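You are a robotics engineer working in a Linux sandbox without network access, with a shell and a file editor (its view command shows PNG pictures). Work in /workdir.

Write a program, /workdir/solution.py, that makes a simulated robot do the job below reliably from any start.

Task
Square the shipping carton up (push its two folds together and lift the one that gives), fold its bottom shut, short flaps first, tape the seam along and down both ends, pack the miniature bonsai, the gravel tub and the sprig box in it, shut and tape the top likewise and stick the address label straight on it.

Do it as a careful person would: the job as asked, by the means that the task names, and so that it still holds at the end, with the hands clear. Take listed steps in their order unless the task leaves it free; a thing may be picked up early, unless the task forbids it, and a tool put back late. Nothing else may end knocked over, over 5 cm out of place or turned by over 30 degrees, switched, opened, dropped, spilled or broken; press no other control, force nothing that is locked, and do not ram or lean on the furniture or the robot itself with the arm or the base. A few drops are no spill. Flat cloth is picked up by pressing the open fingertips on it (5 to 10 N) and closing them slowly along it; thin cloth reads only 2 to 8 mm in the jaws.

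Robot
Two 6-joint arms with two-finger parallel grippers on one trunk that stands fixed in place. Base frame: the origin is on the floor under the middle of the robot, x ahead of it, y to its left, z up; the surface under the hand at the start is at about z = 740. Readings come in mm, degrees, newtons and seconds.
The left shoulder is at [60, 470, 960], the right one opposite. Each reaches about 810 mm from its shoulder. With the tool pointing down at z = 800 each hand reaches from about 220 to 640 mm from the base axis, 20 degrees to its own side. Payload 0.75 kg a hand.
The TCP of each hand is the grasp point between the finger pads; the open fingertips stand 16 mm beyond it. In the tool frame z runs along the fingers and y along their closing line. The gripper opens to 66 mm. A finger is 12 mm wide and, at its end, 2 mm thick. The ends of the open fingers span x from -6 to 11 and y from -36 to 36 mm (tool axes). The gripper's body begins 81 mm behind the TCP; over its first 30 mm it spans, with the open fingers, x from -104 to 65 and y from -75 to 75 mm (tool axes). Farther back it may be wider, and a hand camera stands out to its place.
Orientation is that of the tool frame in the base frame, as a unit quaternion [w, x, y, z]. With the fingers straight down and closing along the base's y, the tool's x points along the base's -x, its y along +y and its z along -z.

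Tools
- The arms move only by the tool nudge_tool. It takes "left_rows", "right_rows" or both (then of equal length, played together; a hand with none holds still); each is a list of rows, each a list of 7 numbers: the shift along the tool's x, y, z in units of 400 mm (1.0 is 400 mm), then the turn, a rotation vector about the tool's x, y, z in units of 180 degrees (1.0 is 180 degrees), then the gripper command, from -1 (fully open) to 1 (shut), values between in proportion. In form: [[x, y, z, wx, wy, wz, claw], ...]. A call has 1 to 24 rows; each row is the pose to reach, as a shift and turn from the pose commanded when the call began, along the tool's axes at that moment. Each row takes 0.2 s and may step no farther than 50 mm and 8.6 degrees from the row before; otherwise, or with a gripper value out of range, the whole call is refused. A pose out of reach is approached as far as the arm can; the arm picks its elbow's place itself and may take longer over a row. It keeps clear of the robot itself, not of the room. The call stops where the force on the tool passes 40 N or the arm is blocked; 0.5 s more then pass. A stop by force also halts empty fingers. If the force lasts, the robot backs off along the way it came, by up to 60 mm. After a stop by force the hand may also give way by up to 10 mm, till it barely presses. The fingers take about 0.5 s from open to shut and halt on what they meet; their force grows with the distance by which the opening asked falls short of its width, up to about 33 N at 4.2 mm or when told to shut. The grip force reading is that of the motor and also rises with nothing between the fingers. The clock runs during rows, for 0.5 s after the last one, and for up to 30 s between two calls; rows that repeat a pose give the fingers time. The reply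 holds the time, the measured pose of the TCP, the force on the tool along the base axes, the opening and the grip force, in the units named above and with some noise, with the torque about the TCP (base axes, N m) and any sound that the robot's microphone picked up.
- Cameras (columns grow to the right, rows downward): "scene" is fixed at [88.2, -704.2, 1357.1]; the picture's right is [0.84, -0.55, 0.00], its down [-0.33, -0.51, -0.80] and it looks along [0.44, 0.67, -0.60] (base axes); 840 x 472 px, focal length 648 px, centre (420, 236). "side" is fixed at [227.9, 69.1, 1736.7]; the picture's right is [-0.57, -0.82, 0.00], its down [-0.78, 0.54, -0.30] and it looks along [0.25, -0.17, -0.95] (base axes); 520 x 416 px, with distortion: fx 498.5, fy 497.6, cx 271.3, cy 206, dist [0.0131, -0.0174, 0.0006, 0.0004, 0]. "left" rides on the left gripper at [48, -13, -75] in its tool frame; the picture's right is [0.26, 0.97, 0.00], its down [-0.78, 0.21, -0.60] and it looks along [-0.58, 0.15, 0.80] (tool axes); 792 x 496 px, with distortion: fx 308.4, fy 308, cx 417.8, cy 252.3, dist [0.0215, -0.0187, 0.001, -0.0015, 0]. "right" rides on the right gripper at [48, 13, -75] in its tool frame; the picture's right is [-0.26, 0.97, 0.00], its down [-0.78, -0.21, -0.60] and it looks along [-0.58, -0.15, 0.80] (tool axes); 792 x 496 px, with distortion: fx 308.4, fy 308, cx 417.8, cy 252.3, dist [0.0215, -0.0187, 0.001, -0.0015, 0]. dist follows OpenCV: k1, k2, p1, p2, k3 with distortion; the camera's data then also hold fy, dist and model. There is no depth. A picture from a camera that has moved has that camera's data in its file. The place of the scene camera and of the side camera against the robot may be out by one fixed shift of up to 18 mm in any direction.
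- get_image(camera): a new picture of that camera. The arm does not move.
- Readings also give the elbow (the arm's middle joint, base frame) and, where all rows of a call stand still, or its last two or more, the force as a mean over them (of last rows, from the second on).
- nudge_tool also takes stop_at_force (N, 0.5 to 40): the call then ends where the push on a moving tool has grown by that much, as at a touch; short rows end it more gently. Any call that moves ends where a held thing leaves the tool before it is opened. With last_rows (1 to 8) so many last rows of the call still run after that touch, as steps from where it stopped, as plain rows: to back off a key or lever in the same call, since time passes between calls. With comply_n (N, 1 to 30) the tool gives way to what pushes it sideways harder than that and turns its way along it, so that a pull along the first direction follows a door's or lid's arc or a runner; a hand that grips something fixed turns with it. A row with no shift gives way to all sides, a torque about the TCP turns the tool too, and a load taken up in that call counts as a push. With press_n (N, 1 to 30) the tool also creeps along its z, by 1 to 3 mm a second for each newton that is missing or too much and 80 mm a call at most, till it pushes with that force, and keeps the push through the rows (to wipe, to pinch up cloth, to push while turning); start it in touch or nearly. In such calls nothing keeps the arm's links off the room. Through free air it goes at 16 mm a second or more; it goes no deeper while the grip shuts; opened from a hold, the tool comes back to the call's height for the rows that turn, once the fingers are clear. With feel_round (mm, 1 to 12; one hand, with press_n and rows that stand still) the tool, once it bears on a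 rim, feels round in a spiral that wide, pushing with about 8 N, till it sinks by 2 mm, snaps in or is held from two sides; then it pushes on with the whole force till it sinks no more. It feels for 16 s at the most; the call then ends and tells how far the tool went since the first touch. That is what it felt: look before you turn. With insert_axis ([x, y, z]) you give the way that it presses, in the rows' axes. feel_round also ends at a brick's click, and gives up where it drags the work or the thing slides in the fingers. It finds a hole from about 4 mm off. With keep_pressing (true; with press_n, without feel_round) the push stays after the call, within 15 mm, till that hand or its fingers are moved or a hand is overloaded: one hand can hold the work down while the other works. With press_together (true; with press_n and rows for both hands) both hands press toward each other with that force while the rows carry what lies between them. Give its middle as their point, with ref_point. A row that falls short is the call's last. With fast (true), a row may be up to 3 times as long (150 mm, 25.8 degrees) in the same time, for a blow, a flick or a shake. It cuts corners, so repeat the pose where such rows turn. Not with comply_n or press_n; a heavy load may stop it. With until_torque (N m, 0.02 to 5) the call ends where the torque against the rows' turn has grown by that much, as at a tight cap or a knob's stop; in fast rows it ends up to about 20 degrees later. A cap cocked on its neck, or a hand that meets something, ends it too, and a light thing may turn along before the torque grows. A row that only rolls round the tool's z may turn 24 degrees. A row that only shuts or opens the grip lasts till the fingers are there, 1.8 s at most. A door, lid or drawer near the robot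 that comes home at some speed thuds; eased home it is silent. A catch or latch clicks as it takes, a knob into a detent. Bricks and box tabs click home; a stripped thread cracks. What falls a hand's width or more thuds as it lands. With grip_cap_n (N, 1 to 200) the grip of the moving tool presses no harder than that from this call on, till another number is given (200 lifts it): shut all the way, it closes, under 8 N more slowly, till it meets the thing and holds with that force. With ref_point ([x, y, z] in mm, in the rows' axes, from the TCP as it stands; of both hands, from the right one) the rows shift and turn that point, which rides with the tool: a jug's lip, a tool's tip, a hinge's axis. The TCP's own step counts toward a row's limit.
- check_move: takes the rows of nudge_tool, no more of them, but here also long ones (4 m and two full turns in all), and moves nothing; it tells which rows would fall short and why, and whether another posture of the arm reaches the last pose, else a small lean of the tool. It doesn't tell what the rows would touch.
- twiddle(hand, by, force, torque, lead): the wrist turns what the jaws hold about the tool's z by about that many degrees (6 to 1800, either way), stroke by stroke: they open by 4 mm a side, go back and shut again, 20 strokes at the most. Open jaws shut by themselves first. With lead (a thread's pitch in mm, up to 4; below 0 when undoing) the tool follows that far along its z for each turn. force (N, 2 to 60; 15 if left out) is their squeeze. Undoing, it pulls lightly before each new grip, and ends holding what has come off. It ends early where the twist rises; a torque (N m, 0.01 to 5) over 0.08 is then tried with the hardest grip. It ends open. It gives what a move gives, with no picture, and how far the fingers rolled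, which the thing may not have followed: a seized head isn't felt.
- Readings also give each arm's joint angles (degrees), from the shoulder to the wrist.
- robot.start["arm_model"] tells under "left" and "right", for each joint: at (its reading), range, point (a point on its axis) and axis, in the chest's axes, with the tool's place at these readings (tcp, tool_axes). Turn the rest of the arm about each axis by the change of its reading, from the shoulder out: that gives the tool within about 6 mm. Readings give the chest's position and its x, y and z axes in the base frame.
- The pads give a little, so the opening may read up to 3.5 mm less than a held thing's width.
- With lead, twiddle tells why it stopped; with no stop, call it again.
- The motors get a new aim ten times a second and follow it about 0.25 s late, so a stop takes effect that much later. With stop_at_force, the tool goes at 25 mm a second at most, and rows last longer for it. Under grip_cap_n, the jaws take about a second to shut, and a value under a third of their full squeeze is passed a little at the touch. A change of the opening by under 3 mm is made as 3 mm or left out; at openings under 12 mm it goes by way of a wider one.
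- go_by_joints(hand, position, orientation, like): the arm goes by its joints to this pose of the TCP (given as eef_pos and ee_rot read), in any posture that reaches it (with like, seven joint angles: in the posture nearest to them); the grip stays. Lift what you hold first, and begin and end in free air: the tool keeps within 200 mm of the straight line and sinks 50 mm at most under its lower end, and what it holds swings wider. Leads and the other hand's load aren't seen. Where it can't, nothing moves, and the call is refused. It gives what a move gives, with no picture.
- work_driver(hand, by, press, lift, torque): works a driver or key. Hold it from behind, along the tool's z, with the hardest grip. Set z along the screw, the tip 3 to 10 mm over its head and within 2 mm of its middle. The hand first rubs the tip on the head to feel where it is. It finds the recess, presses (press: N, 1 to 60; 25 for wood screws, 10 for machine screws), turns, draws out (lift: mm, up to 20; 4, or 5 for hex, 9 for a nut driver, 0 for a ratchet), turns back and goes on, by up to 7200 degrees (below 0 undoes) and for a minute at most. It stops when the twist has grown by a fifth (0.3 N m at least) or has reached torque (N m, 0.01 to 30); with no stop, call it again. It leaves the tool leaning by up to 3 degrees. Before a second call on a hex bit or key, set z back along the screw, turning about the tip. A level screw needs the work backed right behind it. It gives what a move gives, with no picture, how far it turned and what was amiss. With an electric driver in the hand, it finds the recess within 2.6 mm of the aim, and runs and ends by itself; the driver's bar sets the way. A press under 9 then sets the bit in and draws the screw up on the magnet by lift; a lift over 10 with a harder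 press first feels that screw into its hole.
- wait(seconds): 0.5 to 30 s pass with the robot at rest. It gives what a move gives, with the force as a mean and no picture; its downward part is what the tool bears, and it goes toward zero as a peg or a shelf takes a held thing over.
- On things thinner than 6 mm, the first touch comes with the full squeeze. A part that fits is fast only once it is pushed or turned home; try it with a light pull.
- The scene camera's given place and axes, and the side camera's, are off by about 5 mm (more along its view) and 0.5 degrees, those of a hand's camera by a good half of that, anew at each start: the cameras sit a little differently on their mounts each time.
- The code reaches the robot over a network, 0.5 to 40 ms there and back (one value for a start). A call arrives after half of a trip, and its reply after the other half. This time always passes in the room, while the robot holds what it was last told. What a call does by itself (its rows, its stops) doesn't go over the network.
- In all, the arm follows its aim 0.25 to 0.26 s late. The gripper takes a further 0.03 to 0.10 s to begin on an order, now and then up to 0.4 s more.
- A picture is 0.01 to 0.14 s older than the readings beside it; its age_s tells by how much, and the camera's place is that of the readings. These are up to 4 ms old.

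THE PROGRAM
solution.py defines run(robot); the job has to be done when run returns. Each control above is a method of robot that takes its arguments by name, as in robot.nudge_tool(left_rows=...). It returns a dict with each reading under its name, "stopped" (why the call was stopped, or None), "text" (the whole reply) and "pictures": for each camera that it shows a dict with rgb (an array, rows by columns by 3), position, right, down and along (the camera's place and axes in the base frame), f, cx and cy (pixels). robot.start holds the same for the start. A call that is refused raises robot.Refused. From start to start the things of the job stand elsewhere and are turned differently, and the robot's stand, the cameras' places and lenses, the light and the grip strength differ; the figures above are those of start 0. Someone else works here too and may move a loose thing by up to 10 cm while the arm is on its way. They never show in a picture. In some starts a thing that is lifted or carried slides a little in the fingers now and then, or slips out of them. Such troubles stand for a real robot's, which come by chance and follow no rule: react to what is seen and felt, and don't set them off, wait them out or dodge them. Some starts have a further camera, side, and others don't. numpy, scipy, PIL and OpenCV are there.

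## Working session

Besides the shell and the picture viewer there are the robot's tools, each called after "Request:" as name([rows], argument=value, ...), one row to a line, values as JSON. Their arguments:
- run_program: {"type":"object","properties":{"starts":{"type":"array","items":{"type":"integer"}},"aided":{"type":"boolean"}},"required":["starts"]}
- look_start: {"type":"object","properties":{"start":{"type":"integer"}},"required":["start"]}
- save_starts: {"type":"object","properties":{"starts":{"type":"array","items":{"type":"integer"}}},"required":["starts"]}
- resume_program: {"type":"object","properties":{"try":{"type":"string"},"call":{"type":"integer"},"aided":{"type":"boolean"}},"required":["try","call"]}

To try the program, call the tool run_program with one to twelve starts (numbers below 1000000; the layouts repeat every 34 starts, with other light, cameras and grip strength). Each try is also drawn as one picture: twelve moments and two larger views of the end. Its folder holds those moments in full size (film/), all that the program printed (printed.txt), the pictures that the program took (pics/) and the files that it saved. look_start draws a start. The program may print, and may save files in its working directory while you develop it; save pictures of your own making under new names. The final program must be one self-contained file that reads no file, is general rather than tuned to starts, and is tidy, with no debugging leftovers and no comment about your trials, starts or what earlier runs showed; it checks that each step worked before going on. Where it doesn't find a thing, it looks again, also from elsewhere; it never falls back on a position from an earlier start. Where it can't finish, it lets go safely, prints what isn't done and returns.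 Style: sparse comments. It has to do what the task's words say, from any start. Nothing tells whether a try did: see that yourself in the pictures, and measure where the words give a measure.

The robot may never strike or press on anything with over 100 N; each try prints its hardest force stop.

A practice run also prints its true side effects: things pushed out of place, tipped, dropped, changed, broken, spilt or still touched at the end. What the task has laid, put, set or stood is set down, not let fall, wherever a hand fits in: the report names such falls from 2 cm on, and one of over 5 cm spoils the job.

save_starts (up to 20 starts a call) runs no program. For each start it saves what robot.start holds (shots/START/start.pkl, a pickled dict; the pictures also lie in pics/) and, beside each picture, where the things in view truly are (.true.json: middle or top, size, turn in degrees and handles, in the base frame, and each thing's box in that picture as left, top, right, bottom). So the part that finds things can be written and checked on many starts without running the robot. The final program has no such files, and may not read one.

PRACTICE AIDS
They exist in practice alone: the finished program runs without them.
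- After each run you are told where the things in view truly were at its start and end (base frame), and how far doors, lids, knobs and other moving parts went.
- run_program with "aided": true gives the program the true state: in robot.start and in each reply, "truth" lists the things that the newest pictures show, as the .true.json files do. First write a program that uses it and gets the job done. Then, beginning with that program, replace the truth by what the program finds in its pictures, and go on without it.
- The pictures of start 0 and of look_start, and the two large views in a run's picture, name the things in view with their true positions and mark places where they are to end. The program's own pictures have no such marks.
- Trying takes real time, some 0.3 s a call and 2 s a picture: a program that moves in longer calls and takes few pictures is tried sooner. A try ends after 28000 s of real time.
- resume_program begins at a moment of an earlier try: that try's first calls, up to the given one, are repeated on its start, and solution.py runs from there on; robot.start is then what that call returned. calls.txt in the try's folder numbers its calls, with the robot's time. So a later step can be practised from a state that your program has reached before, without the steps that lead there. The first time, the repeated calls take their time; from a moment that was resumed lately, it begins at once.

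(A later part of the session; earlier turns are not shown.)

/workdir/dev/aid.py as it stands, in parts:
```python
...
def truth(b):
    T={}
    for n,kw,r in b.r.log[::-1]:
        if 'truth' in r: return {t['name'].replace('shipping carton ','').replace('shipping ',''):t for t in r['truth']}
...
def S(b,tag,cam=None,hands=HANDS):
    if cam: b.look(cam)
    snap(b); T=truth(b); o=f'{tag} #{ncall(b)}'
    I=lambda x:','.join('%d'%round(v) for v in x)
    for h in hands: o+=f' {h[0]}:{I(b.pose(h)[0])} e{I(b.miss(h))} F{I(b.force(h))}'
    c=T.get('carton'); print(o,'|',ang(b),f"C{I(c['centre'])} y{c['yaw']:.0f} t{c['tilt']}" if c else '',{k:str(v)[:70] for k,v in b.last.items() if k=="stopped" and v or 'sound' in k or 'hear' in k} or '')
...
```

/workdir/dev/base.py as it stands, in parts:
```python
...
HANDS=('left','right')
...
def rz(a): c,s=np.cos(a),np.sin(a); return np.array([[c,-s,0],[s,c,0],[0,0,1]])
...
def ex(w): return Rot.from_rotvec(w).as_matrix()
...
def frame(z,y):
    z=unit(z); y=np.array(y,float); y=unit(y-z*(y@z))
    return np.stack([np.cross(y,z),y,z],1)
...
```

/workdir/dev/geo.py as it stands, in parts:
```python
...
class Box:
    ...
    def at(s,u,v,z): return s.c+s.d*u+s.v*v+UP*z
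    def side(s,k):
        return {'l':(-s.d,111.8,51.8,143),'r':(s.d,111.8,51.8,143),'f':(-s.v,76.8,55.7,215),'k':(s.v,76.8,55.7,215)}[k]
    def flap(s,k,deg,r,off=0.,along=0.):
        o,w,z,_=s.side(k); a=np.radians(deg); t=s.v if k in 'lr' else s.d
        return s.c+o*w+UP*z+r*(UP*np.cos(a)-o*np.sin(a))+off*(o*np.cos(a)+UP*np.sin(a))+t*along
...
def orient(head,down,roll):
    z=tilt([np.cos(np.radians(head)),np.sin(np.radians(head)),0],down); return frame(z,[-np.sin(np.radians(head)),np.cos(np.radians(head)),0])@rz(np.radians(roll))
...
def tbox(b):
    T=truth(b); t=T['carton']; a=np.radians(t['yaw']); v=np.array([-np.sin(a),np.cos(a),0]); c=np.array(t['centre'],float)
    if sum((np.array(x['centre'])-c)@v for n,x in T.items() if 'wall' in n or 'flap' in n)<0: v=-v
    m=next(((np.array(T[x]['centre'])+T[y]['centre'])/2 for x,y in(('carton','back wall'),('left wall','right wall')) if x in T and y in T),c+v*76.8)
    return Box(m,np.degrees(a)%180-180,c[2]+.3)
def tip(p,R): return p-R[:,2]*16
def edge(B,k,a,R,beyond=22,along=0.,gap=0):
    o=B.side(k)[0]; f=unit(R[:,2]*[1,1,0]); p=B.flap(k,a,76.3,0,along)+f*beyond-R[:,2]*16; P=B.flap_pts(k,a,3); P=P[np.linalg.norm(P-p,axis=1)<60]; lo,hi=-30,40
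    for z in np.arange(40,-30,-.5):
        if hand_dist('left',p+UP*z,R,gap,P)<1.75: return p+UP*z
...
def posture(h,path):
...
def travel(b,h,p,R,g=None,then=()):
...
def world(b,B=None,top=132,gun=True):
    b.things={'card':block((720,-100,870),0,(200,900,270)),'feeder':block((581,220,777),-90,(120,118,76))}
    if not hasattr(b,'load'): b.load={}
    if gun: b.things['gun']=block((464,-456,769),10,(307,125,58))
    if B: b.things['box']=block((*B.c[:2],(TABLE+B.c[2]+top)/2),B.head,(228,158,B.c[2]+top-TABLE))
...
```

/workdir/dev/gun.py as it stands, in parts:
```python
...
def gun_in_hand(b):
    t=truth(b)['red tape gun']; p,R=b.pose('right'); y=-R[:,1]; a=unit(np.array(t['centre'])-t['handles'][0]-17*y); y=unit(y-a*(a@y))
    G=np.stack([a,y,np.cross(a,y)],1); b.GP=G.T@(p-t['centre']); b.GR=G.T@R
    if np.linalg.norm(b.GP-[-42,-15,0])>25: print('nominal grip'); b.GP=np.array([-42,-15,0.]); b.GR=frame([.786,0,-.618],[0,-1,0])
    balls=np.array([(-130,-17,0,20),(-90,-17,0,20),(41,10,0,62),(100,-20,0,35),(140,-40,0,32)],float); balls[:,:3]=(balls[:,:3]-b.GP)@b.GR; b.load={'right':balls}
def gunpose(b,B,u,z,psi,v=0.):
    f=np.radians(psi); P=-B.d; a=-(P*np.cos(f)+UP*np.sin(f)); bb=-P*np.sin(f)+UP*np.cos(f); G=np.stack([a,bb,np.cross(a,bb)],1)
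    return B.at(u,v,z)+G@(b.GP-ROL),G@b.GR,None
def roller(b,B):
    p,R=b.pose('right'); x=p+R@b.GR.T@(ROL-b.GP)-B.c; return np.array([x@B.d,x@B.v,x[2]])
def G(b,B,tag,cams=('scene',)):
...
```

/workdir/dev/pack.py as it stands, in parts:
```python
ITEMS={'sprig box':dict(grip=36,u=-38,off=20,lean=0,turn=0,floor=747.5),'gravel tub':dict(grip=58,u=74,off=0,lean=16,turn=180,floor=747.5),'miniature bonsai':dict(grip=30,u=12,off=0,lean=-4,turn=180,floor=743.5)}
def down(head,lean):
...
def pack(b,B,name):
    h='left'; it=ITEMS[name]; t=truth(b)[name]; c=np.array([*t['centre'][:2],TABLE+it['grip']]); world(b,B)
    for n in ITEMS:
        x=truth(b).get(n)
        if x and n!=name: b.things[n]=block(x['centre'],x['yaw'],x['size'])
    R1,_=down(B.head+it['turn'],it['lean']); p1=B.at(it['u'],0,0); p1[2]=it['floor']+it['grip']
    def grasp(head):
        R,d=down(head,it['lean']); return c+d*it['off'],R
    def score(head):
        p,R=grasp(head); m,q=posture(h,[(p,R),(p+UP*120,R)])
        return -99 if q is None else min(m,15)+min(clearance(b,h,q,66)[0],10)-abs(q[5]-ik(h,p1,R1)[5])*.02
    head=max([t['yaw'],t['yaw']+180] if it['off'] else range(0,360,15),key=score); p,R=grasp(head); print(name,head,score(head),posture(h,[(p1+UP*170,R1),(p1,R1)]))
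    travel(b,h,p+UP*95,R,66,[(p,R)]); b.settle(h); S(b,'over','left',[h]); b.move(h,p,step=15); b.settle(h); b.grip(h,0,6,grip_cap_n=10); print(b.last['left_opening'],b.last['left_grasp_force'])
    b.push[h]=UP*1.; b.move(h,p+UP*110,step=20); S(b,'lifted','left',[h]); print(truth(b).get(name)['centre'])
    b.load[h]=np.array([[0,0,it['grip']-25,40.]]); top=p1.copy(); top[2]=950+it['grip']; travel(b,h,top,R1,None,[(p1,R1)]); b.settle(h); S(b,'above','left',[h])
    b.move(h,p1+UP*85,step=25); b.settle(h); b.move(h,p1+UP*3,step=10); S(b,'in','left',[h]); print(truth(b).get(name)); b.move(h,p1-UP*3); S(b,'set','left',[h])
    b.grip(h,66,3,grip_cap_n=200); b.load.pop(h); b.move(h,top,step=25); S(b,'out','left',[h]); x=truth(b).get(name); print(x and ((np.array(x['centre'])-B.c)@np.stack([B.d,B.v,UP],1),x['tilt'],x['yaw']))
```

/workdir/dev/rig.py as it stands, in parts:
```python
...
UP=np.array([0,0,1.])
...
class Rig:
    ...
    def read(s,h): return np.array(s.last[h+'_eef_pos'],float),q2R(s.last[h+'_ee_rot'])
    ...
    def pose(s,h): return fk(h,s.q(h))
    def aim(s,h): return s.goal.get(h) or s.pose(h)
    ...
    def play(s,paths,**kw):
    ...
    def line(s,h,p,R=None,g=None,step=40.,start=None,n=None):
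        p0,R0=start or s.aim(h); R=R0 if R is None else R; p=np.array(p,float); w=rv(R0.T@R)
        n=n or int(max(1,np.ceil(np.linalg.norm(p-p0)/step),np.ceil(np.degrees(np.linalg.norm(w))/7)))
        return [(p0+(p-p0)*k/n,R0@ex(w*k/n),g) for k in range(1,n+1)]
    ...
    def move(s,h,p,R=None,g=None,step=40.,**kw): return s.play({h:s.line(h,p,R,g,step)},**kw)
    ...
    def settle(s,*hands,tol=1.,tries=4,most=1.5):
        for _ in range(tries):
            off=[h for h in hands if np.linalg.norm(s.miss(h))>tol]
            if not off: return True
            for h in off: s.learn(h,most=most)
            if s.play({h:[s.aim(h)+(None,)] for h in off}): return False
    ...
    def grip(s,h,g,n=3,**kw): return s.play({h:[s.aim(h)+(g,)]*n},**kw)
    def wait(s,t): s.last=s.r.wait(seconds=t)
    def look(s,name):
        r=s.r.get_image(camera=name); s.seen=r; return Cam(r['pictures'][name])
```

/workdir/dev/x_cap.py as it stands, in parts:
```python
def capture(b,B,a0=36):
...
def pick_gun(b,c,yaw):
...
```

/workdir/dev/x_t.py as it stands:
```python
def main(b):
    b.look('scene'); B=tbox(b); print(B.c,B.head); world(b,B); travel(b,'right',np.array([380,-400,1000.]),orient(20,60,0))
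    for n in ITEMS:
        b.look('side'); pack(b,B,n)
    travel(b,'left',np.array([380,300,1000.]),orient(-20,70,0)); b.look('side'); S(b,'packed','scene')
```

```bash
cd /workdir && python3 - <<'E'
s=open('dev/pack.py').read()
s=s.replace("top=p1.copy(); top[2]=950+it['grip']; travel(b,h,top,R1,None,[(p1,R1)])","top=p1-B.d*(12 if it['u']>50 else 0); top[2]=942+it['grip']; R2=next(R for R in(ex(-B.v*np.radians(a))@R1 for a in range(0,40,3)) if posture(h,[(top,R)])[0]>5); travel(b,h,top,R2,None,[(p1,R1)])")
s=s.replace("b.move(h,p1+UP*85,step=25)","b.move(h,p1+UP*85,R1,step=25)").replace("b.move(h,top,step=25)","b.move(h,p1+UP*85,step=25); b.move(h,top,R2,step=25)")
open('dev/pack.py','w').write(s)
E
./mk dev/pack.py+dev/x_t.py 068 446; grep -v '#' tmp/out.txt | cut -c1-150 | head -14
```

```text
dry ok, calls 113
[376.5   4.5 797.3] -81.0
sprig box 160.0 22.700304931730752 (np.float64(20.34986275915311), array([ 54. ,  37.1,  54.7,  -0. ,  88.1, -27. ]))
0.0 0.1
[266.0, 163.0, 757.0]
{'name': 'sprig box', 'centre': [266.0, 163.0, 757.0], 'size': [90.0, 50.0, 35.0], 'yaw': -20.0, 'tilt': 0, 'foot_top_z': [740.0, 775.0]}
(array([-173.8,  -84.3,  -40.3]), 0, -20.0)
gravel tub 90 23.769422785010864 (-99, None)
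0.0 0.1
[312.0, 283.0, 771.0]
{'name': 'gravel tub', 'centre': [312.0, 283.0, 771.0], 'size': [52.0, 52.0, 62.0], 'yaw': 174.0, 'tilt': 0, 'foot_top_z': [740.0, 802.0]}
(array([-285.2,  -20.1,  -26.3]), 0, 174.0)
miniature bonsai 135 24.955390978563244 (-99, None)
0.0 0.1
[456.0, 315.0, 783.0]
```

Request:
resume_program(try="068_start7", call=446, aided=true)

```text
start 7: the program ran to its end; ended at 641 s after 92 calls; force stops 0; side effects: none; picture: runs/069_start7/film.png
truly, at the start (base frame, mm): shipping carton middle [450.0, -55.0, 742.0], turned -90.0 degrees; miniature bonsai middle [456.0, 315.0, 783.0], turned -162.0 degrees; shipping carton inside top [400.0, -55.0, 818.0], turned -90.0 degrees; gravel tub middle [312.0, 283.0, 771.0], turned 174.0 degrees; sprig box middle [315.0, 152.0, 757.0], turned -12.0 degrees; address label middle [555.0, 220.0, 815.0], turned -90.0 degrees; shipping carton front bottom flap middle [356.0, -55.0, 742.0], turned to 0.0 degrees (shut 90.0, open 0.0); shipping carton left bottom flap middle [360.0, -20.0, 748.0], turned to 0.0 degrees (shut 90.0, open 0.0); shipping carton back bottom flap middle [356.0, -205.0, 751.0], turned to 0.0 degrees (shut 90.0, open 0.0); shipping carton left wall middle [450.0, -20.0, 748.0], turned to 2.0 degrees (shut 90.0, open 0.0); shipping carton back wall middle [450.0, -205.0, 751.0], turned to 178.0 degrees (shut 90.0, open 0.0); label feeder middle [581.0, 220.0, 777.0], turned -90.0 degrees; shipping carton left top flap middle [540.0, -20.0, 748.0], turned to 0.0 degrees (shut 90.0, open 0.0); shipping carton front top flap middle [544.0, -55.0, 742.0], turned to 0.0 degrees (shut 90.0, open 0.0); shipping carton back top flap middle [544.0,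 -205.0, 751.0], turned to 0.0 degrees (shut 90.0, open 0.0); red tape gun middle [464.0, -456.0, 769.0], turned 10.0 degrees
truly, at the end (base frame, mm): shipping carton middle [454.0, 11.0, 797.0], turned -81.0 degrees; miniature bonsai middle [516.0, 367.0, 783.0], turned -159.0 degrees; shipping carton inside top [378.0, -1.0, 748.0], turned -81.0 degrees; gravel tub middle [389.0, -71.0, 778.0], turned -178.0 degrees; sprig box middle [371.0, 52.0, 765.0], turned 98.0 degrees; address label middle [555.0, 220.0, 815.0], turned -90.0 degrees; shipping carton left top flap middle [361.0, 106.0, 887.0], turned to -0.1 degrees (shut 90.0, open 0.0); red tape gun middle [469.0, -460.0, 769.0], turned 9.0 degrees; shipping carton left wall middle [361.0, 106.0, 797.0], turned to 87.4 degrees (shut 90.0, open 0.0); label feeder middle [581.0, 220.0, 777.0], turned -90.0 degrees; shipping carton right top flap middle [397.0, -116.0, 887.0], turned to -1.1 degrees (shut 90.0, open 0.0); shipping carton front top flap middle [467.0, 13.0, 889.0], turned to -20.1 degrees (shut 90.0, open 0.0); shipping carton left bottom flap middle [368.0, 69.0, 746.0], turned to 89.9 degrees (shut 90.0, open 0.0); shipping carton back top flap middle [290.0, -22.0, 889.0], turned to -21.2 degrees (shut 90.0, open 0.0); shipping carton right wall middle [396.0, -115.0, 797.0], turned to 87.4 degrees (shut 90.0, open 0.0); shipping carton back wall middle [303.0, -20.0, 797.0], turned to 92.6 degrees (shut 90.0, open 0.0)
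truly, parts that move: shipping carton front bottom flap turns from 90 (shut) to 0 (open) degrees: 0 at the start, 0 to 90.3 on the way, 90.2 at the end; shipping carton left bottom flap turns from 90 (shut) to 0 (open) degrees: 0 at the start, 0 to 90 on the way, 89.9 at the end; shipping carton back bottom flap turns from 90 (shut) to 0 (open) degrees: 0 at the start, 0 to 90.3 on the way, 90.2 at the end; shipping carton left wall turns from 90 (shut) to 0 (open) degrees: 2 at the start, 2 to 87.5 on the way, 87.4 at the end; shipping carton back wall turns from 90 (shut) to 0 (open) degrees: 178 at the start, 92.5 to 178 on the way, 92.6 at the end; shipping carton left top flap turns from 90 (shut) to 0 (open) degrees: 0 at the start, -0.1 to 0 on the way, -0.1 at the end; shipping carton front top flap turns from 90 (shut) to 0 (open) degrees: 0 at the start, -45.1 to 1.6 on the way, -20.1 at the end; shipping carton back top flap turns from 90 (shut) to 0 (open) degrees: 0 at the start, -45 to 0 on the way, -21.2 at the end
```

```bash
cd /workdir && ./last | sed 's/| .* C/| C/' | cut -c1-150; ./mo left 6 320 - -18:
```

```text
/workdir/runs/069_start7
[376.5   4.5 797.3] -81.0
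sprig box 160.0 22.700304931730752 (np.float64(20.34986275915311), array([ 54. ,  37.1,  54.7,  -0. ,  88.1, -27. ]))
over #457 l:247,170,870 e0,0,-1 F3,-4,-1 | C452,20,797 y-81 t90 
49.0 7.7
lifted #465 l:247,170,885 e0,0,-1 F0,0,-3 | C452,20,797 y-81 t90 
[268.0, 161.0, 866.0]
above #468 l:371,41,978 e0,-1,0 F-5,7,-2 | C452,20,797 y-81 t90 
in #475 l:371,41,789 e0,-1,2 F1,-1,1 | C452,20,797 y-81 t90 
{'name': 'sprig box', 'centre': [369.0, 60.0, 769.0], 'size': [90.0, 50.0, 35.0], 'yaw': 99.0, 'tilt': 1, 'foot_top_z': [751.0, 788.0]}
set #477 l:371,42,784 e0,0,3 F0,-1,5 | C452,20,797 y-81 t90 
out #481 l:371,43,972 e0,1,-6 F-3,2,-2 | C452,20,797 y-81 t90 
(array([-56. ,   1.3, -32.3]), 0, 99.0)
gravel tub 90 23.769422785010864 (-99, None)
over #485 l:311,283,893 e-1,0,0 F3,-2,-1 | C452,20,797 y-81 t90 
51.0 8.5
lifted #489 l:311,285,906 e-1,2,-2 F-1,0,-5 | C452,20,797 y-81 t90 
[312.0, 283.0, 880.0]
above #495 l:386,-58,997 e0,-1,-3 F5,-8,0 | C452,20,797 y-81 t90 
in #502 l:388,-73,818 e0,-4,10 F0,0,-3 | C454,12,797 y-81 t90 
{'name': 'gravel tub', 'centre': [389.0, -73.0, 789.0], 'size': [52.0, 52.0, 62.0], 'yaw': -178.0, 'tilt': 4, 'foot_top_z': [756.0, 822.0]}
set #504 l:388,-69,806 e0,0,4 F-2,2,3 | C454,12,797 y-81 t90 
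out #508 l:387,-58,1000 e1,-2,0 F5,-8,2 | C454,12,797 y-81 t90 
(array([ 75.5,   0.7, -19.3]), 0, -178.0)
miniature bonsai 135 24.955390978563244 (-99, None)
over #514 l:456,314,865 e0,-1,0 F0,0,-2 | C454,12,797 y-81 t90 
38.9 0.0
lifted #520 l:457,316,881 e1,1,1 F-2,0,-2 | C454,12,797 y-81 t90 
[516.0, 367.0, 783.0]
above #526 l:377,-7,972 e-1,0,0 F0,-1,-1 | C454,12,797 y-81 t90 
in #529 l:380,-9,780 e1,-1,3 F-3,4,5 | C454,12,797 y-81 t90 
{'name': 'miniature bonsai', 'centre': [516.0, 367.0, 783.0], 'size': [54.0, 54.0, 86.0], 'yaw': -159.0, 'tilt': 0, 'foot_top_z': [740.0, 826.0]}
set #531 l:382,-10,779 e4,-2,8 F0,1,10 | C455,11,797 y-81 t90 
out #535 l:377,-11,971 e-2,-4,-1 F4,-8,2 | C454,11,797 y-81 t90 
(array([-336.2,  194.5,  -14.3]), 0, -159.0)
packed #538 l:381,300,999 e1,0,-1 F4,-2,1 r:378,-402,1000 e-2,-2,0 F0,0,0 | C454,11,797 y-81 t90 
/workdir/runs/069_start7 18 (600, 1920, 3)
```

View /workdir/tmp/m.png

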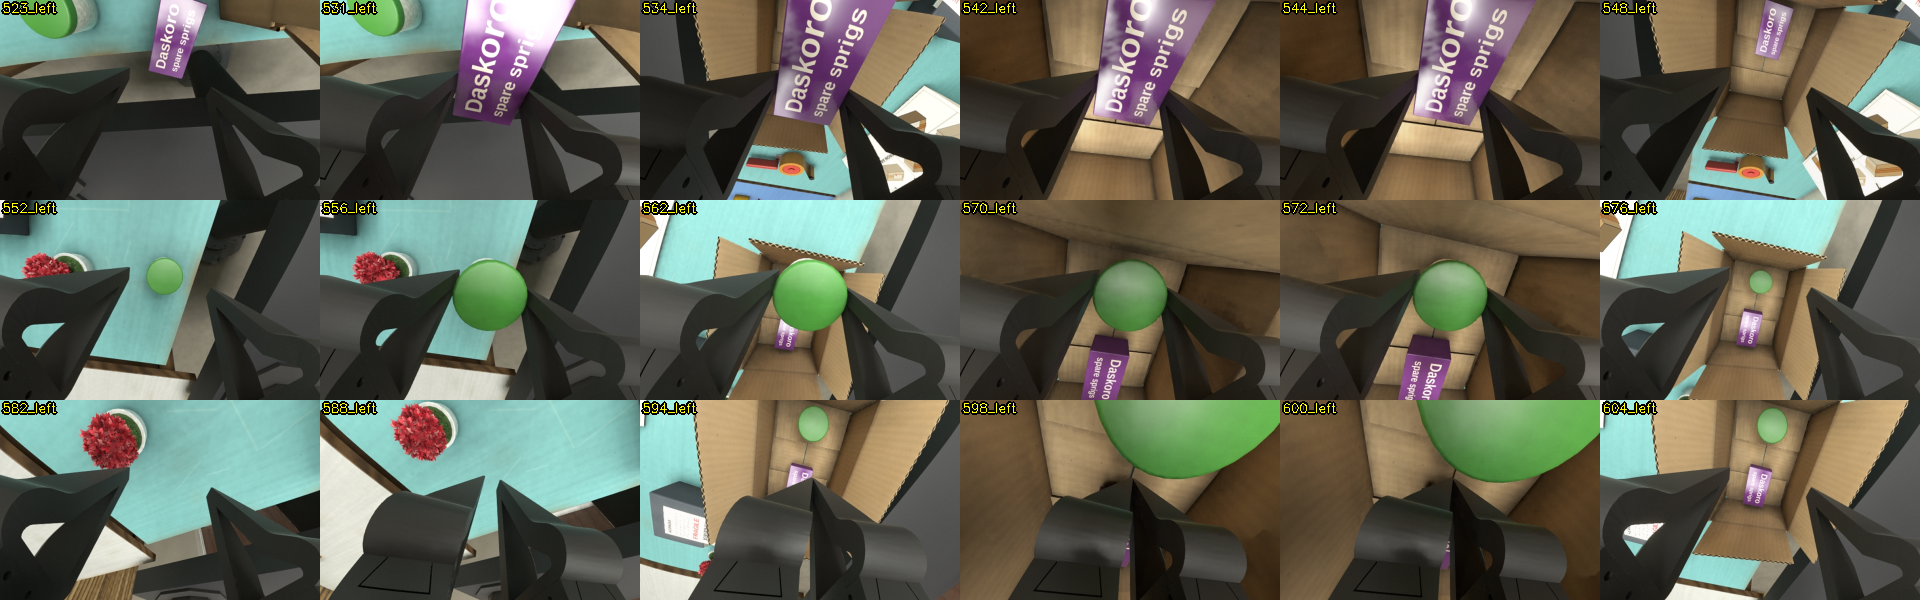

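```bash
cd /workdir
python3 - <<'E'
s=open('dev/pack.py').read()
s=s.replace("grip=30,u=12","grip=34,u=15").replace("S(b,'over','left',[h]); b.move","S(b,'over','left',[h])\n    if np.linalg.norm(truth(b)[name]['centre'][:2]-c[:2])>3: return pack(b,B,name)\n    b.move")
open('dev/pack.py','w').write(s)
E
cat > dev/shut.py <<'E'
def ledge(B,h,a,dz=0):
    R=orient(B.head+(0 if h=='left' else 180),12*a/60,-90 if h=='left' else 90); return edge(B,h[0],a,R)+UP*dz,R,0
def poke(B,h,a,off=5,along=0):
    o=B.side(h[0])[0]; t=np.radians(np.interp(a,[15,100,135,165],[36,26,15,5])); R=frame(-UP*np.cos(t)-o*np.sin(t),o)@rz(np.radians(-30 if h=='left' else -150))
    return tip(B.flap(h[0],a,np.interp(a,[50,100,150],[60,45,40]),off,along),R),R,0
def short_flaps(b,B,most):
    world(b,B)
    for h in HANDS: P=[ledge(B,h,a) for a in(0,30,60)]; print(posture(h,P)); travel(b,h,*ledge(B,h,0,35),P)
    b.play({h:b.line(h,ledge(B,h,0,6)[0]) for h in HANDS}); b.settle(*HANDS)
    for a in(0,8,16,26,40,60): b.play({h:b.line(h,*ledge(B,h,a,-2 if a==0 else -5),step=4) for h in HANDS})
    S(b,'edge','scene'); b.play({h:[ledge(B,h,a,4) for a in(50,40,30,20)]+[ledge(B,h,10,40)] for h in HANDS}); S(b,'rel','scene'); B=tbox(b); world(b,B)
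    al={'left':0,'right':-30}
    for h in HANDS: P=[poke(B,h,a,5,al[h]) for a in range(15,150,20)]; print(posture(h,P)); p,R,g=poke(B,h,15,20,al[h]); travel(b,h,p+UP*45,R,0,P)
    b.play({h:b.line(h,poke(B,h,15,20,al[h])[0]) for h in HANDS}); b.settle(*HANDS)
    for a0,a1 in((15,60),(60,100),(100,150)):
        if a1>60:
            for h in HANDS: b.push[h]=B.side(h[0])[0]*2*(a1>100)-UP*2
        b.play({h:[poke(B,h,min(a,most[h]),5,al[h]) for a in np.linspace(a0,a1,7)] for h in HANDS}); S(b,f'a{a1}','scene')
    b.wait(15); b.push['left']=np.zeros(3); b.push['right']=-UP*2
    b.play({'left':[poke(B,'left',a) for a in np.linspace(145,70,8)],'right':[poke(B,'right',a,5,-30) for a in np.linspace(most['right'],94,8)]})
    b.move('left',b.aim('left')[0]+UP*110-B.d*20); S(b,'short','scene'); return B
def pinch_pose(B,k,a,back=0.,r=57.,lean=15.):
    o=B.side(k)[0]; al,le=np.radians([a,lean]); up=UP*np.cos(al)-o*np.sin(al); z=B.d*np.cos(le)-up*np.sin(le)
    R=frame(z,np.cross(up,B.d)); return B.flap(k,a,r,0,-84)-z*back,R
def crease(b,B,k,a0=0,to=None):
    h='left'; world(b,B); then=[pinch_pose(to or B,k,a) for a in range(a0,71,10)]; print(posture(h,[pinch_pose(B,k,a0,65)]+then)); travel(b,h,*pinch_pose(B,k,a0,65),40,then); b.move(h,*pinch_pose(B,k,a0,50)); b.settle(h)
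    b.move(h,*pinch_pose(B,k,a0),step=15); b.settle(h); b.grip(h,0,4); S(b,'pinch','scene',[h]); print(b.last['left_opening'])
    if to:
        b.play({h:[pinch_pose(Box(B.c+(to.c-B.c)*t,B.head+(to.head-B.head)*t,B.c[2]),k,a0)+(0,) for t in np.linspace(0,1,16)[1:]]}); B=to; b.settle(h); S(b,'moved','scene',[h])
    axis=np.cross(UP,-B.side(k)[0])
    for a0,a1 in((a0,20),(20,45),(45,70)):
        b.push[h]=-UP*8; b.twist[h]=axis*(.6-8*.057*np.sin(np.radians(a1)))
        b.play({h:[pinch_pose(B,k,a)+(0,) for a in np.linspace(a0,a1,7)[1:]]}); S(b,f'a{a1}','scene',[h])
    b.wait(15); b.push[h]=np.zeros(3); b.twist[h]=np.zeros(3)
    b.play({h:[pinch_pose(B,k,a)+(0,) for a in np.linspace(70,40,6)[1:]]}); b.grip(h,24)
    b.move(h,*pinch_pose(B,k,40,65),step=15); S(b,'out','scene',[h]); return B
E
cat > dev/x_t.py <<'E'
def main(b):
    b.look('scene'); B=tbox(b); print(B.c,B.head); b.look('side'); pack(b,B,'miniature bonsai'); b.look('scene'); B=tbox(b)
    B=short_flaps(b,B,{'left':150,'right':110}); crease(b,B,'k',-20)
    b.push['right']=np.zeros(3); b.move('right',b.aim('right')[0]+UP*110+B.d*30,step=15); S(b,'R off','scene'); world(b,B); travel(b,'right',np.array([400,-470,1000.]),orient(0,60,0))
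    crease(b,tbox(b),'f',-20,Box((372,-166),-50,797.2)); b.look('side')
E
./mk dev/pack.py+dev/shut.py+dev/x_t.py 069 508; grep -v '#' tmp/out.txt | cut -c1-150 | head -24
```

```text
.4 rb89.9 rt-1.1 rw87.4 C454,12,797 y-81 t90 
0.0 0.1
lifted #524 l:458,313,887 e2,-2,3 F5,-8,2 | kb90.2 kt-21.2 ft-20.1 lt-0.1 lw87.4 rb89.9 rt-1.1 rw87.4 C454,12,797 y-81 t90 
[456.0, 315.0, 783.0]
Traceback (most recent call last):
  File "/workdir/solution.py", line 464, in main
    b.look('scene'); B=tbox(b); print(B.c,B.head); b.look('side'); pack(b,B,'miniature bonsai'); b.look('scene'); B=tbox(b)
  File "/workdir/solution.py", line 424, in pack
    b.load[h]=np.array([[0,0,it['grip']-25,40.]]); top=p1-B.d*(12 if it['u']>50 else 0); top[2]=942+it['grip']; R2=next(R for R in(ex(-B.v*np.radians(a))@R1 for a in range(0,40,3)) if posture(h,[(top,R)])[0]>5); travel(b,h,top,R2,None,[(p1,R1)]); b.settle(h); S(b,'above','left',[h])
  File "/workdir/solution.py", line 378, in travel
    if m<-2: raise ValueError(f'{h} hand cannot reach {np.round(p)} {m:.0f} {qb}')
ValueError: left hand cannot reach [381. -18. 976.] -4 [ 54.6  40.8  45.    6.2  81.6 153.4]
[378.5  -3.5 797.3] -81.0
miniature bonsai 135 24.96033291406785 (-99, None)
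0.0 0.1
[456.0, 315.0, 783.0]
Traceback (most recent call last):
  File "/workdir/solution.py", line 464, in main
    b.look('scene'); B=tbox(b); print(B.c,B.head); b.look('side'); pack(b,B,'miniature bonsai'); b.look('scene'); B=tbox(b)
                                                                   ~~~~^^^^^^^^^^^^^^^^^^^^^^^^
  File "/workdir/solution.py", line 424, in pack
    b.load[h]=np.array([[0,0,it['grip']-25,40.]]); top=p1-B.d*(12 if it['u']>50 else 0); top[2]=942+it['grip']; R2=next(R for R in(ex(-B.v*np.radians(
                                                                                                                                                      
  File "/workdir/solution.py", line 378, in travel
    if m<-2: raise ValueError(f'{h} hand cannot reach {np.round(p)} {m:.0f} {qb}')
             ^^^^^^^^^^^^^^^^^^^^^^^^^^^^^^^^^^^^^^^^^^^^^^^^^^^^^^^^^^^^^^^^^^^^^
ValueError: left hand cannot reach [381. -18. 976.] -4 [ 54.6  40.8  45.    6.2  81.6 153.4]
```

```bash
cd /workdir && sed -i 's/lean=-4/lean=2/' dev/pack.py; ./mk dev/pack.py+dev/shut.py+dev/x_t.py 069 508 | tail -5; grep -v '#' tmp/out.txt | cut -c1-150 | head -24
```

```text
dry ok, calls 132
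[378.5  -3.5 797.3] -81.0
miniature bonsai 135 24.999686774983672 (-99, None)
0.0 0.1
[456.0, 315.0, 783.0]
{'name': 'miniature bonsai', 'centre': [456.0, 315.0, 783.0], 'size': [54.0, 54.0, 86.0], 'yaw': -162.0, 'tilt': 0, 'foot_top_z': [740.0, 826.0]}
(array([-302.5,  126.4,  -14.3]), 0, -162.0)
(np.float64(39.4243444489711), array([ 32.4,  25.7, 127.2, 128.2,  72.5, -69.1]))
(np.float64(33.15104253919079), array([ 24.2,  34.2, 108.1, 102.2,  80.8, -53.3]))
(np.float64(25.852194441296383), array([ 41.3,  12.1, 109.7,  39.9,  35.9,  52. ]))
(np.float64(35.69860743249423), array([ 36.1,  16.2, 103.5,  42.6,  50.7,  32.1]))
(np.float64(35.09267531754725), array([ 17.3,  29.3, 108.2, -84.2, -65.5,  64.5]))
0.0
(np.float64(6.517729517143152), array([ 46.8,   8.1, 149.7, -34.1, -56.9,  -8. ]))
0.0
```

Request:
resume_program(try="069_start7", call=508, aided=true)

```text
start 7: the program ran to its end; ended at 785 s after 123 calls; force stops 0; side effects: none; picture: runs/070_start7/film.png
truly, at the start (base frame, mm): shipping carton middle [450.0, -55.0, 742.0], turned -90.0 degrees; miniature bonsai middle [456.0, 315.0, 783.0], turned -162.0 degrees; shipping carton inside top [400.0, -55.0, 818.0], turned -90.0 degrees; gravel tub middle [312.0, 283.0, 771.0], turned 174.0 degrees; sprig box middle [315.0, 152.0, 757.0], turned -12.0 degrees; address label middle [555.0, 220.0, 815.0], turned -90.0 degrees; shipping carton front bottom flap middle [356.0, -55.0, 742.0], turned to 0.0 degrees (shut 90.0, open 0.0); shipping carton left bottom flap middle [360.0, -20.0, 748.0], turned to 0.0 degrees (shut 90.0, open 0.0); shipping carton back bottom flap middle [356.0, -205.0, 751.0], turned to 0.0 degrees (shut 90.0, open 0.0); shipping carton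 left wall middle [450.0, -20.0, 748.0], turned to 2.0 degrees (shut 90.0, open 0.0); shipping carton back wall middle [450.0, -205.0, 751.0], turned to 178.0 degrees (shut 90.0, open 0.0); label feeder middle [581.0, 220.0, 777.0], turned -90.0 degrees; shipping carton left top flap middle [540.0, -20.0, 748.0], turned to 0.0 degrees (shut 90.0, open 0.0); shipping carton front top flap middle [544.0, -55.0, 742.0], turned to 0.0 degrees (shut 90.0, open 0.0); shipping carton back top flap middle [544.0, -205.0, 751.0], turned to 0.0 degrees (shut 90.0, open 0.0); red tape gun middle [464.0, -456.0, 769.0], turned 10.0 degrees
truly, at the end (base frame, mm): shipping carton middle [428.0, -119.0, 797.0], turned -50.0 degrees; miniature bonsai middle [379.0, -175.0, 788.0], turned -161.0 degrees; gravel tub middle [414.0, -219.0, 778.0], turned -150.0 degrees; sprig box middle [332.0, -123.0, 765.0], turned 127.0 degrees; address label middle [555.0, 220.0, 815.0], turned -90.0 degrees; shipping carton left top flap middle [322.0, -111.0, 852.0], turned to 85.9 degrees (shut 90.0, open 0.0); shipping carton left wall middle [298.0, -82.0, 797.0], turned to 89.8 degrees (shut 90.0, open 0.0); shipping carton back top flap middle [329.0, -202.0, 883.0], turned to 39.1 degrees (shut 90.0, open 0.0); shipping carton front top flap middle [413.0, -132.0, 885.0], turned to 32.4 degrees (shut 90.0, open 0.0); shipping carton left bottom flap middle [322.0, -111.0, 745.0], turned to 89.7 degrees (shut 90.0, open 0.0); shipping carton back wall middle [311.0, -217.0, 797.0], turned to 90.2 degrees (shut 90.0, open 0.0); shipping carton back bottom flap middle [340.0, -193.0, 742.0], turned to 90.0 degrees (shut 90.0, open 0.0); shipping carton right top flap middle [417.0, -225.0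, 852.0], turned to 86.0 degrees (shut 90.0, open 0.0); shipping carton front bottom flap middle [399.0, -143.0, 742.0], turned to 90.0 degrees (shut 90.0, open 0.0); red tape gun middle [469.0, -460.0, 769.0], turned 9.0 degrees; shipping carton right bottom flap middle [417.0, -225.0, 745.0], turned to 89.7 degrees (shut 90.0, open 0.0)
truly, parts that move: shipping carton front bottom flap turns from 90 (shut) to 0 (open) degrees: 0 at the start, 0 to 90.2 on the way, 90 at the end; shipping carton left bottom flap turns from 90 (shut) to 0 (open) degrees: 0 at the start, 0 to 89.9 on the way, 89.7 at the end; shipping carton back bottom flap turns from 90 (shut) to 0 (open) degrees: 0 at the start, 0 to 90.2 on the way, 90 at the end; shipping carton left wall turns from 90 (shut) to 0 (open) degrees: 2 at the start, 2 to 89.8 on the way, 89.8 at the end; shipping carton back wall turns from 90 (shut) to 0 (open) degrees: 178 at the start, 90.2 to 178 on the way, 90.2 at the end; shipping carton left top flap turns from 90 (shut) to 0 (open) degrees: 0 at the start, -0.1 to 141.9 on the way, 85.9 at the end; shipping carton front top flap turns from 90 (shut) to 0 (open) degrees: 0 at the start, -20.7 to 67.3 on the way, 32.4 at the end; shipping carton back top flap turns from 90 (shut) to 0 (open) degrees: 0 at the start, -21.2 to 69.6 on the way, 39.1 at the end
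```

```bash
cd /workdir && ./last | grep -v '^(np' | sed 's/ [lr]w87..//g; s/ [lrkf]b[89][09]..//g' | cut -c1-150; ./mo scene 6 320 300,20,740,380 -18:
```

```text
/workdir/runs/070_start7
[378.5  -3.5 797.3] -81.0
miniature bonsai 135 24.999686774983672 (-99, None)
over #516 l:456,315,870 e0,0,1 F0,0,-2 | ft-20.1 lt-0.1 rt-1.1 C454,12,797 y-81 t90 
miniature bonsai 135 24.863698883269286 (-99, None)
over #521 l:502,354,868 e0,0,-1 F6,-1,0 | kt-21.2 ft-20.1 lt-0.1 rt-1.1 C454,12,797 y-81 t90 
52.5 7.5
lifted #529 l:503,353,882 e1,-1,-2 F1,0,-3 | kt-21.2 ft-20.1 lt-0.1 rt-1.1 C454,12,797 y-81 t90 
[502.0, 353.0, 892.0]
above #535 l:380,-18,978 e-1,1,2 F-5,7,-4 | kt-21.2 ft-20.1 lt-0.1 rt-1.1 C454,12,797 y-81 t90 
in #542 l:381,-20,785 e0,-2,5 F0,0,1 | kt-21.2 ft-20.1 rt-1.1 C454,12,797 y-81 t90 
{'name': 'miniature bonsai', 'centre': [382.0, -18.0, 795.0], 'size': [54.0, 54.0, 86.0], 'yaw': 164.0, 'tilt': 1, 'foot_top_z': [751.0, 839.0]}
set #544 l:381,-20,781 e1,-2,7 F0,0,3 | kt-21.2 ft-20.1 rt-1.1 C454,12,797 y-81 t90 
out #548 l:379,-19,981 e-2,-1,5 F-1,1,-2 | kt-21.2 ft-20.1 lt-0.1 rt-1.1 C454,12,797 y-81 t90 
(array([12.9,  1.5, -8.3]), 5, 164.0)
edge #563 l:376,35,901 e3,0,9 F-2,1,4 r:383,-37,902 e-2,5,10 F-4,-1,6 | kt-21.2 ft-20.1 lt58.4 rt53.6 C454,12,797 y-81 t90 
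rel #565 l:366,88,975 e2,0,0 F3,-3,-3 r:396,-95,974 e3,0,-1 F3,2,-2 | kt-21.2 ft-20.1 lt27.2 rt24.5 C454,12,797 y-81 t90 
a60 #570 l:368,70,898 e1,1,2 F-4,5,3 r:360,-79,900 e0,1,4 F-4,-4,3 | kt-21.2 ft-20.1 lt56.4 rt50.4 C454,12,797 y-81 t90 
a100 #572 l:368,65,865 e1,-4,4 F0,-1,4 r:359,-76,863 e-2,5,2 F0,3,6 | kt-21.2 ft-20.1 lt93.6 rt87.8 C454,12,797 y-81 t90 
a150 #574 l:363,82,834 e-1,-4,1 F0,-2,2 r:359,-81,854 e-1,1,1 F-1,2,4 | kt-21.2 lt141.6 rt99.0 C454,12,797 y-81 t90 
short #578 l:363,86,996 e-1,0,0 F0,0,-2 r:360,-80,863 e0,-1,-2 F0,0,0 | kt-21.2 ft-20.1 lt85.9 rt86.9 C454,12,797 y-81 t90 
pinch #590 l:460,94,907 e-1,0,0 F0,-1,0 | kt-21.2 ft-20.7 lt85.9 rt83.4 C454,12,797 y-81 t90 
2.4
a20 #592 l:423,88,907 e1,-1,1 F2,-2,9 | kt-21.2 ft18.5 lt86.6 rt82.7 C454,12,797 y-81 t90 
a45 #594 l:401,84,893 e0,-1,0 F0,1,13 | kt-21.2 ft45.6 lt88.3 lw88.0 rt84.7 rw88.0 C454,12,797 y-81 t90 
a70 #596 l:389,83,876 e1,0,3 F-1,-1,18 | kt-21.2 ft67.3 lt91.1 lw88.0 rt87.5 rw88.0 C454,12,798 y-81 t90 
out #601 l:387,146,910 e2,0,1 F3,-2,-3 | kt-21.2 ft37.0 lt88.1 rt83.0 C454,11,797 y-81 t90 
R off #603 l:386,147,910 e2,0,1 F3,-2,-2 r:366,-108,974 e1,1,-1 F0,0,-2 | kt-21.2 ft37.0 lt88.1 rt83.0 C454,11,797 y-81 t90 
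pinch #613 l:270,64,906 e0,0,0 F1,-2,0 | kt-20.4 ft36.8 lt88.1 rt82.9 C454,11,797 y-81 t90 
2.6
moved #619 l:242,-164,907 e-2,-1,0 F1,-5,-1 | kt-20.2 ft36.3 lt88.1 rt82.8 C426,-116,797 y-50 t90 
a20 #621 l:269,-139,907 e-6,-1,1 F0,-5,8 | kt17.7 ft32.9 lt86.4 lw88.9 rt83.4 rw88.9 C427,-117,797 y-50 t90 
a45 #623 l:286,-125,893 e-4,0,0 F-1,0,15 | kt45.6 ft32.4 lt86.4 lw89.8 rt86.7 C428,-119,797 y-50 t90 
a70 #625 l:295,-118,874 e-5,-1,1 F0,1,16 | kt69.6 ft32.4 lt88.8 lw89.8 rt88.4 C428,-119,797 y-50 t90 
out #630 l:253,-72,909 e-2,0,-1 F1,-4,-3 | kt39.1 ft32.4 lt85.9 lw89.8 rt86.0 C428,-119,797 y-50 t90 
/workdir/runs/070_start7 18 (783, 1920, 3)
```

View /workdir/tmp/m.png

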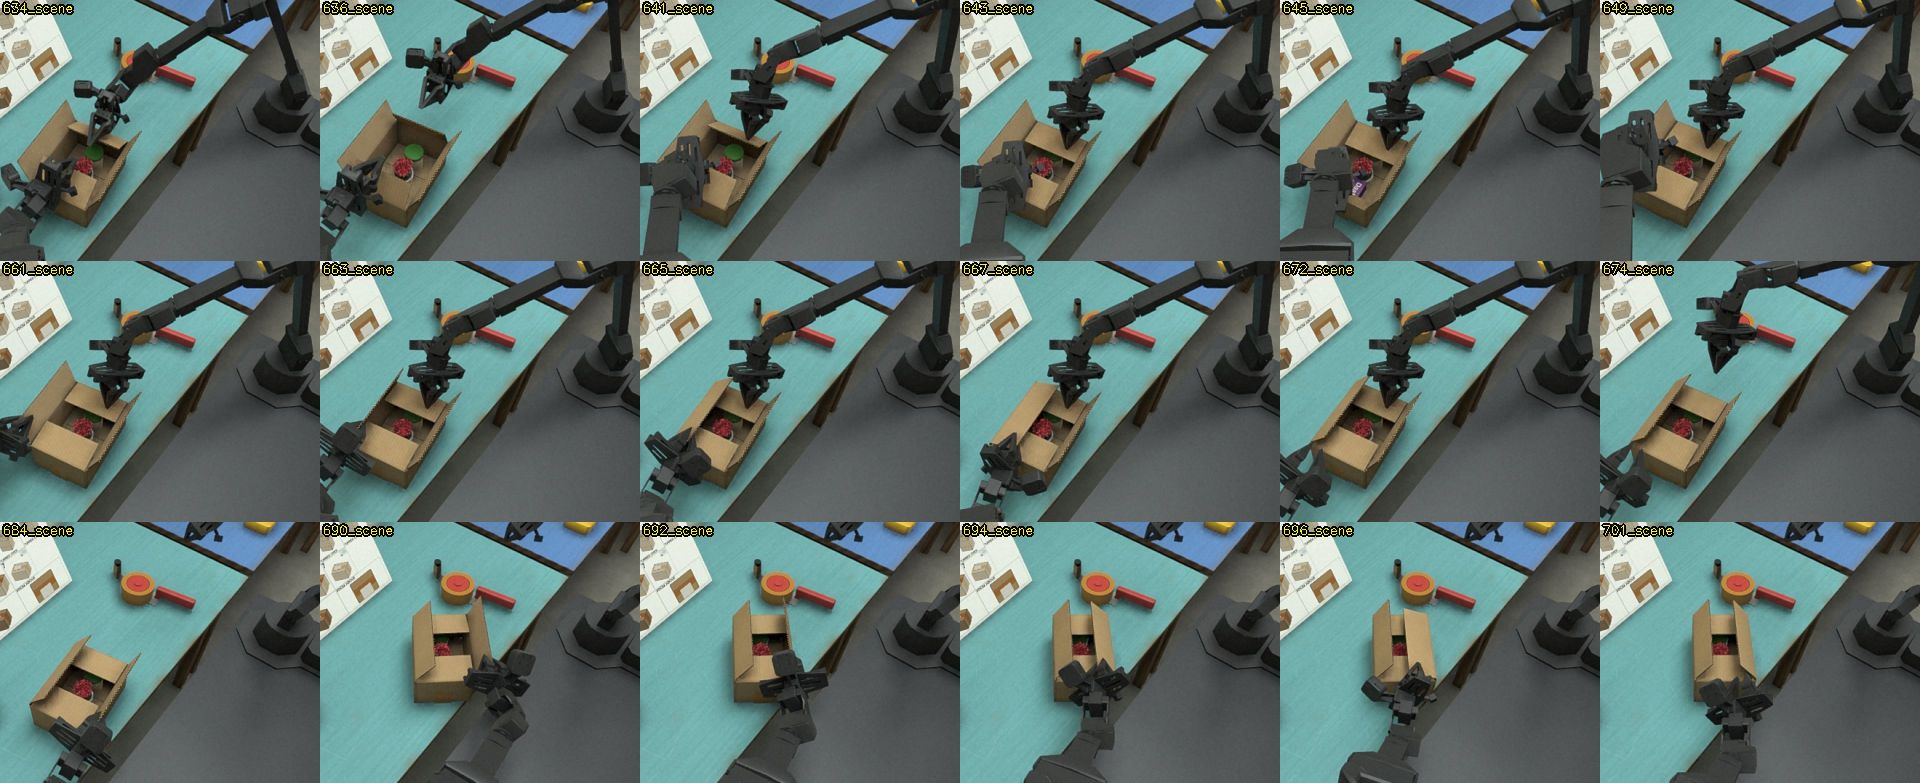

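```bash
cd /workdir
cat > dev/tape.py <<'E'
TOP=57.2
def stroke(b,B,keys,step=7.,v=0.,quiet=False):
    h='right'; keys=np.array([b.key]+keys,float); b.key=keys[-1]; out=[]
    L=np.r_[0,np.cumsum(np.maximum(np.linalg.norm(np.diff(keys[:,:2],axis=0),axis=1)/step,abs(np.diff(keys[:,2]))/4)+1e-6)]; t=np.linspace(0,L[-1],int(L[-1])+2)[1:]
    for u,z,psi,fu,fz in np.stack([np.interp(t,L,x) for x in keys.T],1):
        p,R,_=gunpose(b,B,u,z,psi,v); F=B.d*fu+UP*fz; b.push[h]=F+UP*3; b.twist[h]=np.cross(B.at(u,v,z)-p,F)/1000
        if b.play({h:[(p,R,None)]}): return
        if b.last.get('heard'): out.append('%s@%s'%(b.last['heard'],','.join('%d'%x for x in roller(b,B)[[0,2]])))
    print('   ',*out)
def tape(b,B):
    h='right'; world(b,B,60,gun=False); travel(b,h,*gunpose(b,B,170,TOP+40,120)); b.look('scene'); gun_in_hand(b); print(b.GP,b.GR[0]*100); b.look('right')
    b.push['left']=-UP*8; RL=orient(B.head,45,0); b.move('left',B.at(-58,0,TOP+2)-RL[:,2]*16-RL[:,0]*6,RL,30); b.push[h]=UP*3
    b.move(h,*gunpose(b,B,60,TOP+45,115)); b.settle(h,most=3); G(b,B,'show',['left','right','scene']); gun_in_hand(b); print(b.GP,b.GR[0]*100)
    b.move(h,*gunpose(b,B,150,TOP+35,130)); b.move(h,*gunpose(b,B,142,5,141)); b.settle(h,most=3); b.key=(142,5,141,0,0); G(b,B,'near')
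    stroke(b,B,[(125.5,5,141,0,0),(125,5,141,-8,0),(125,6,141,-8,0)]); G(b,B,'touch')
    stroke(b,B,[(125,50,130,-8,0)],5); G(b,B,'wall')
    stroke(b,B,[(125,TOP+3,128,-5,0),(121,TOP+13,126,-1,0),(106,TOP+13,125,0,-2),(102,TOP+12,124,0,-8)]); G(b,B,'corner')
    stroke(b,B,[(-24,TOP+12,88,0,-8)],5); G(b,B,'half',['left','scene'])
    p,R=b.aim('left'); b.push['left']=np.zeros(3); b.move('left',p+UP*14,step=8)
    RL=orient(B.head-42,48,0); at=lambda z:B.at(-52,57,TOP+z)-RL[:,2]*16-RL[:,0]*6
    b.move('left',at(16),RL,30,step=20); b.move('left',at(3)); b.settle('left'); b.push['left']=-UP*10; b.move('left',at(0)); G(b,B,'steady')
    stroke(b,B,[(-104,TOP+12,54,0,-8)],5); G(b,B,'top')
    stroke(b,B,[(-108,TOP+13,37,0,-3),(-126,TOP+13,34,0,0),(-127,TOP-4,33,2,0)]); G(b,B,'round'); b.push['left']=-UP*10-B.d*3
    stroke(b,B,[(-119,TOP-8,32,7,0),(-119,12,32,7,0)],5); G(b,B,'end wall')
    stroke(b,B,[(-120,12,56,6,0)]); G(b,B,'cut'); b.push['left']=-UP*10
    stroke(b,B,[(-150,20,55,0,0),(-150,TOP+60,60,0,0)],30); b.move(h,*gunpose(b,B,150,TOP+120,110)); b.push['left']=np.zeros(3); b.move('left',at(70)); G(b,B,'away',['side','scene'])
E
python3 - <<'E'
s=open('dev/x_cap.py').read(); open('dev/cap.py','w').write(s[:s.index('def main')])
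E
cat > dev/x_t.py <<'E'
def main(b):
    b.look('scene'); B=tbox(b); print(B.c,B.head); capture(b,B); world(b,B,60); pick_gun(b,(469,-460,769),9); gun_in_hand(b); tape(b,B)
E
./mk dev/gun.py+dev/cap.py+dev/tape.py+dev/x_t.py 070 631 | tail -5; grep -v '#' tmp/out.txt | cut -c1-150 | head -8
```

```text
dry ok, calls 166
[ 369.5 -168.   797.3] -50.0
(np.float64(15.28147013584248), array([  71.8,   36.7,   90.4, -130.5,   27.8,  140.6]))
50 6
{'name': 'red tape gun', 'centre': [469.0, -460.0, 769.0], 'size': [307.0, 125.0, 58.0], 'yaw': 9.0, 'tilt': 0, 'foot_top_z': [740.0, 798.0], 'handles
nominal grip
nominal grip
[-42. -15.   0.] [61.8  0.  78.6]
nominal grip
```

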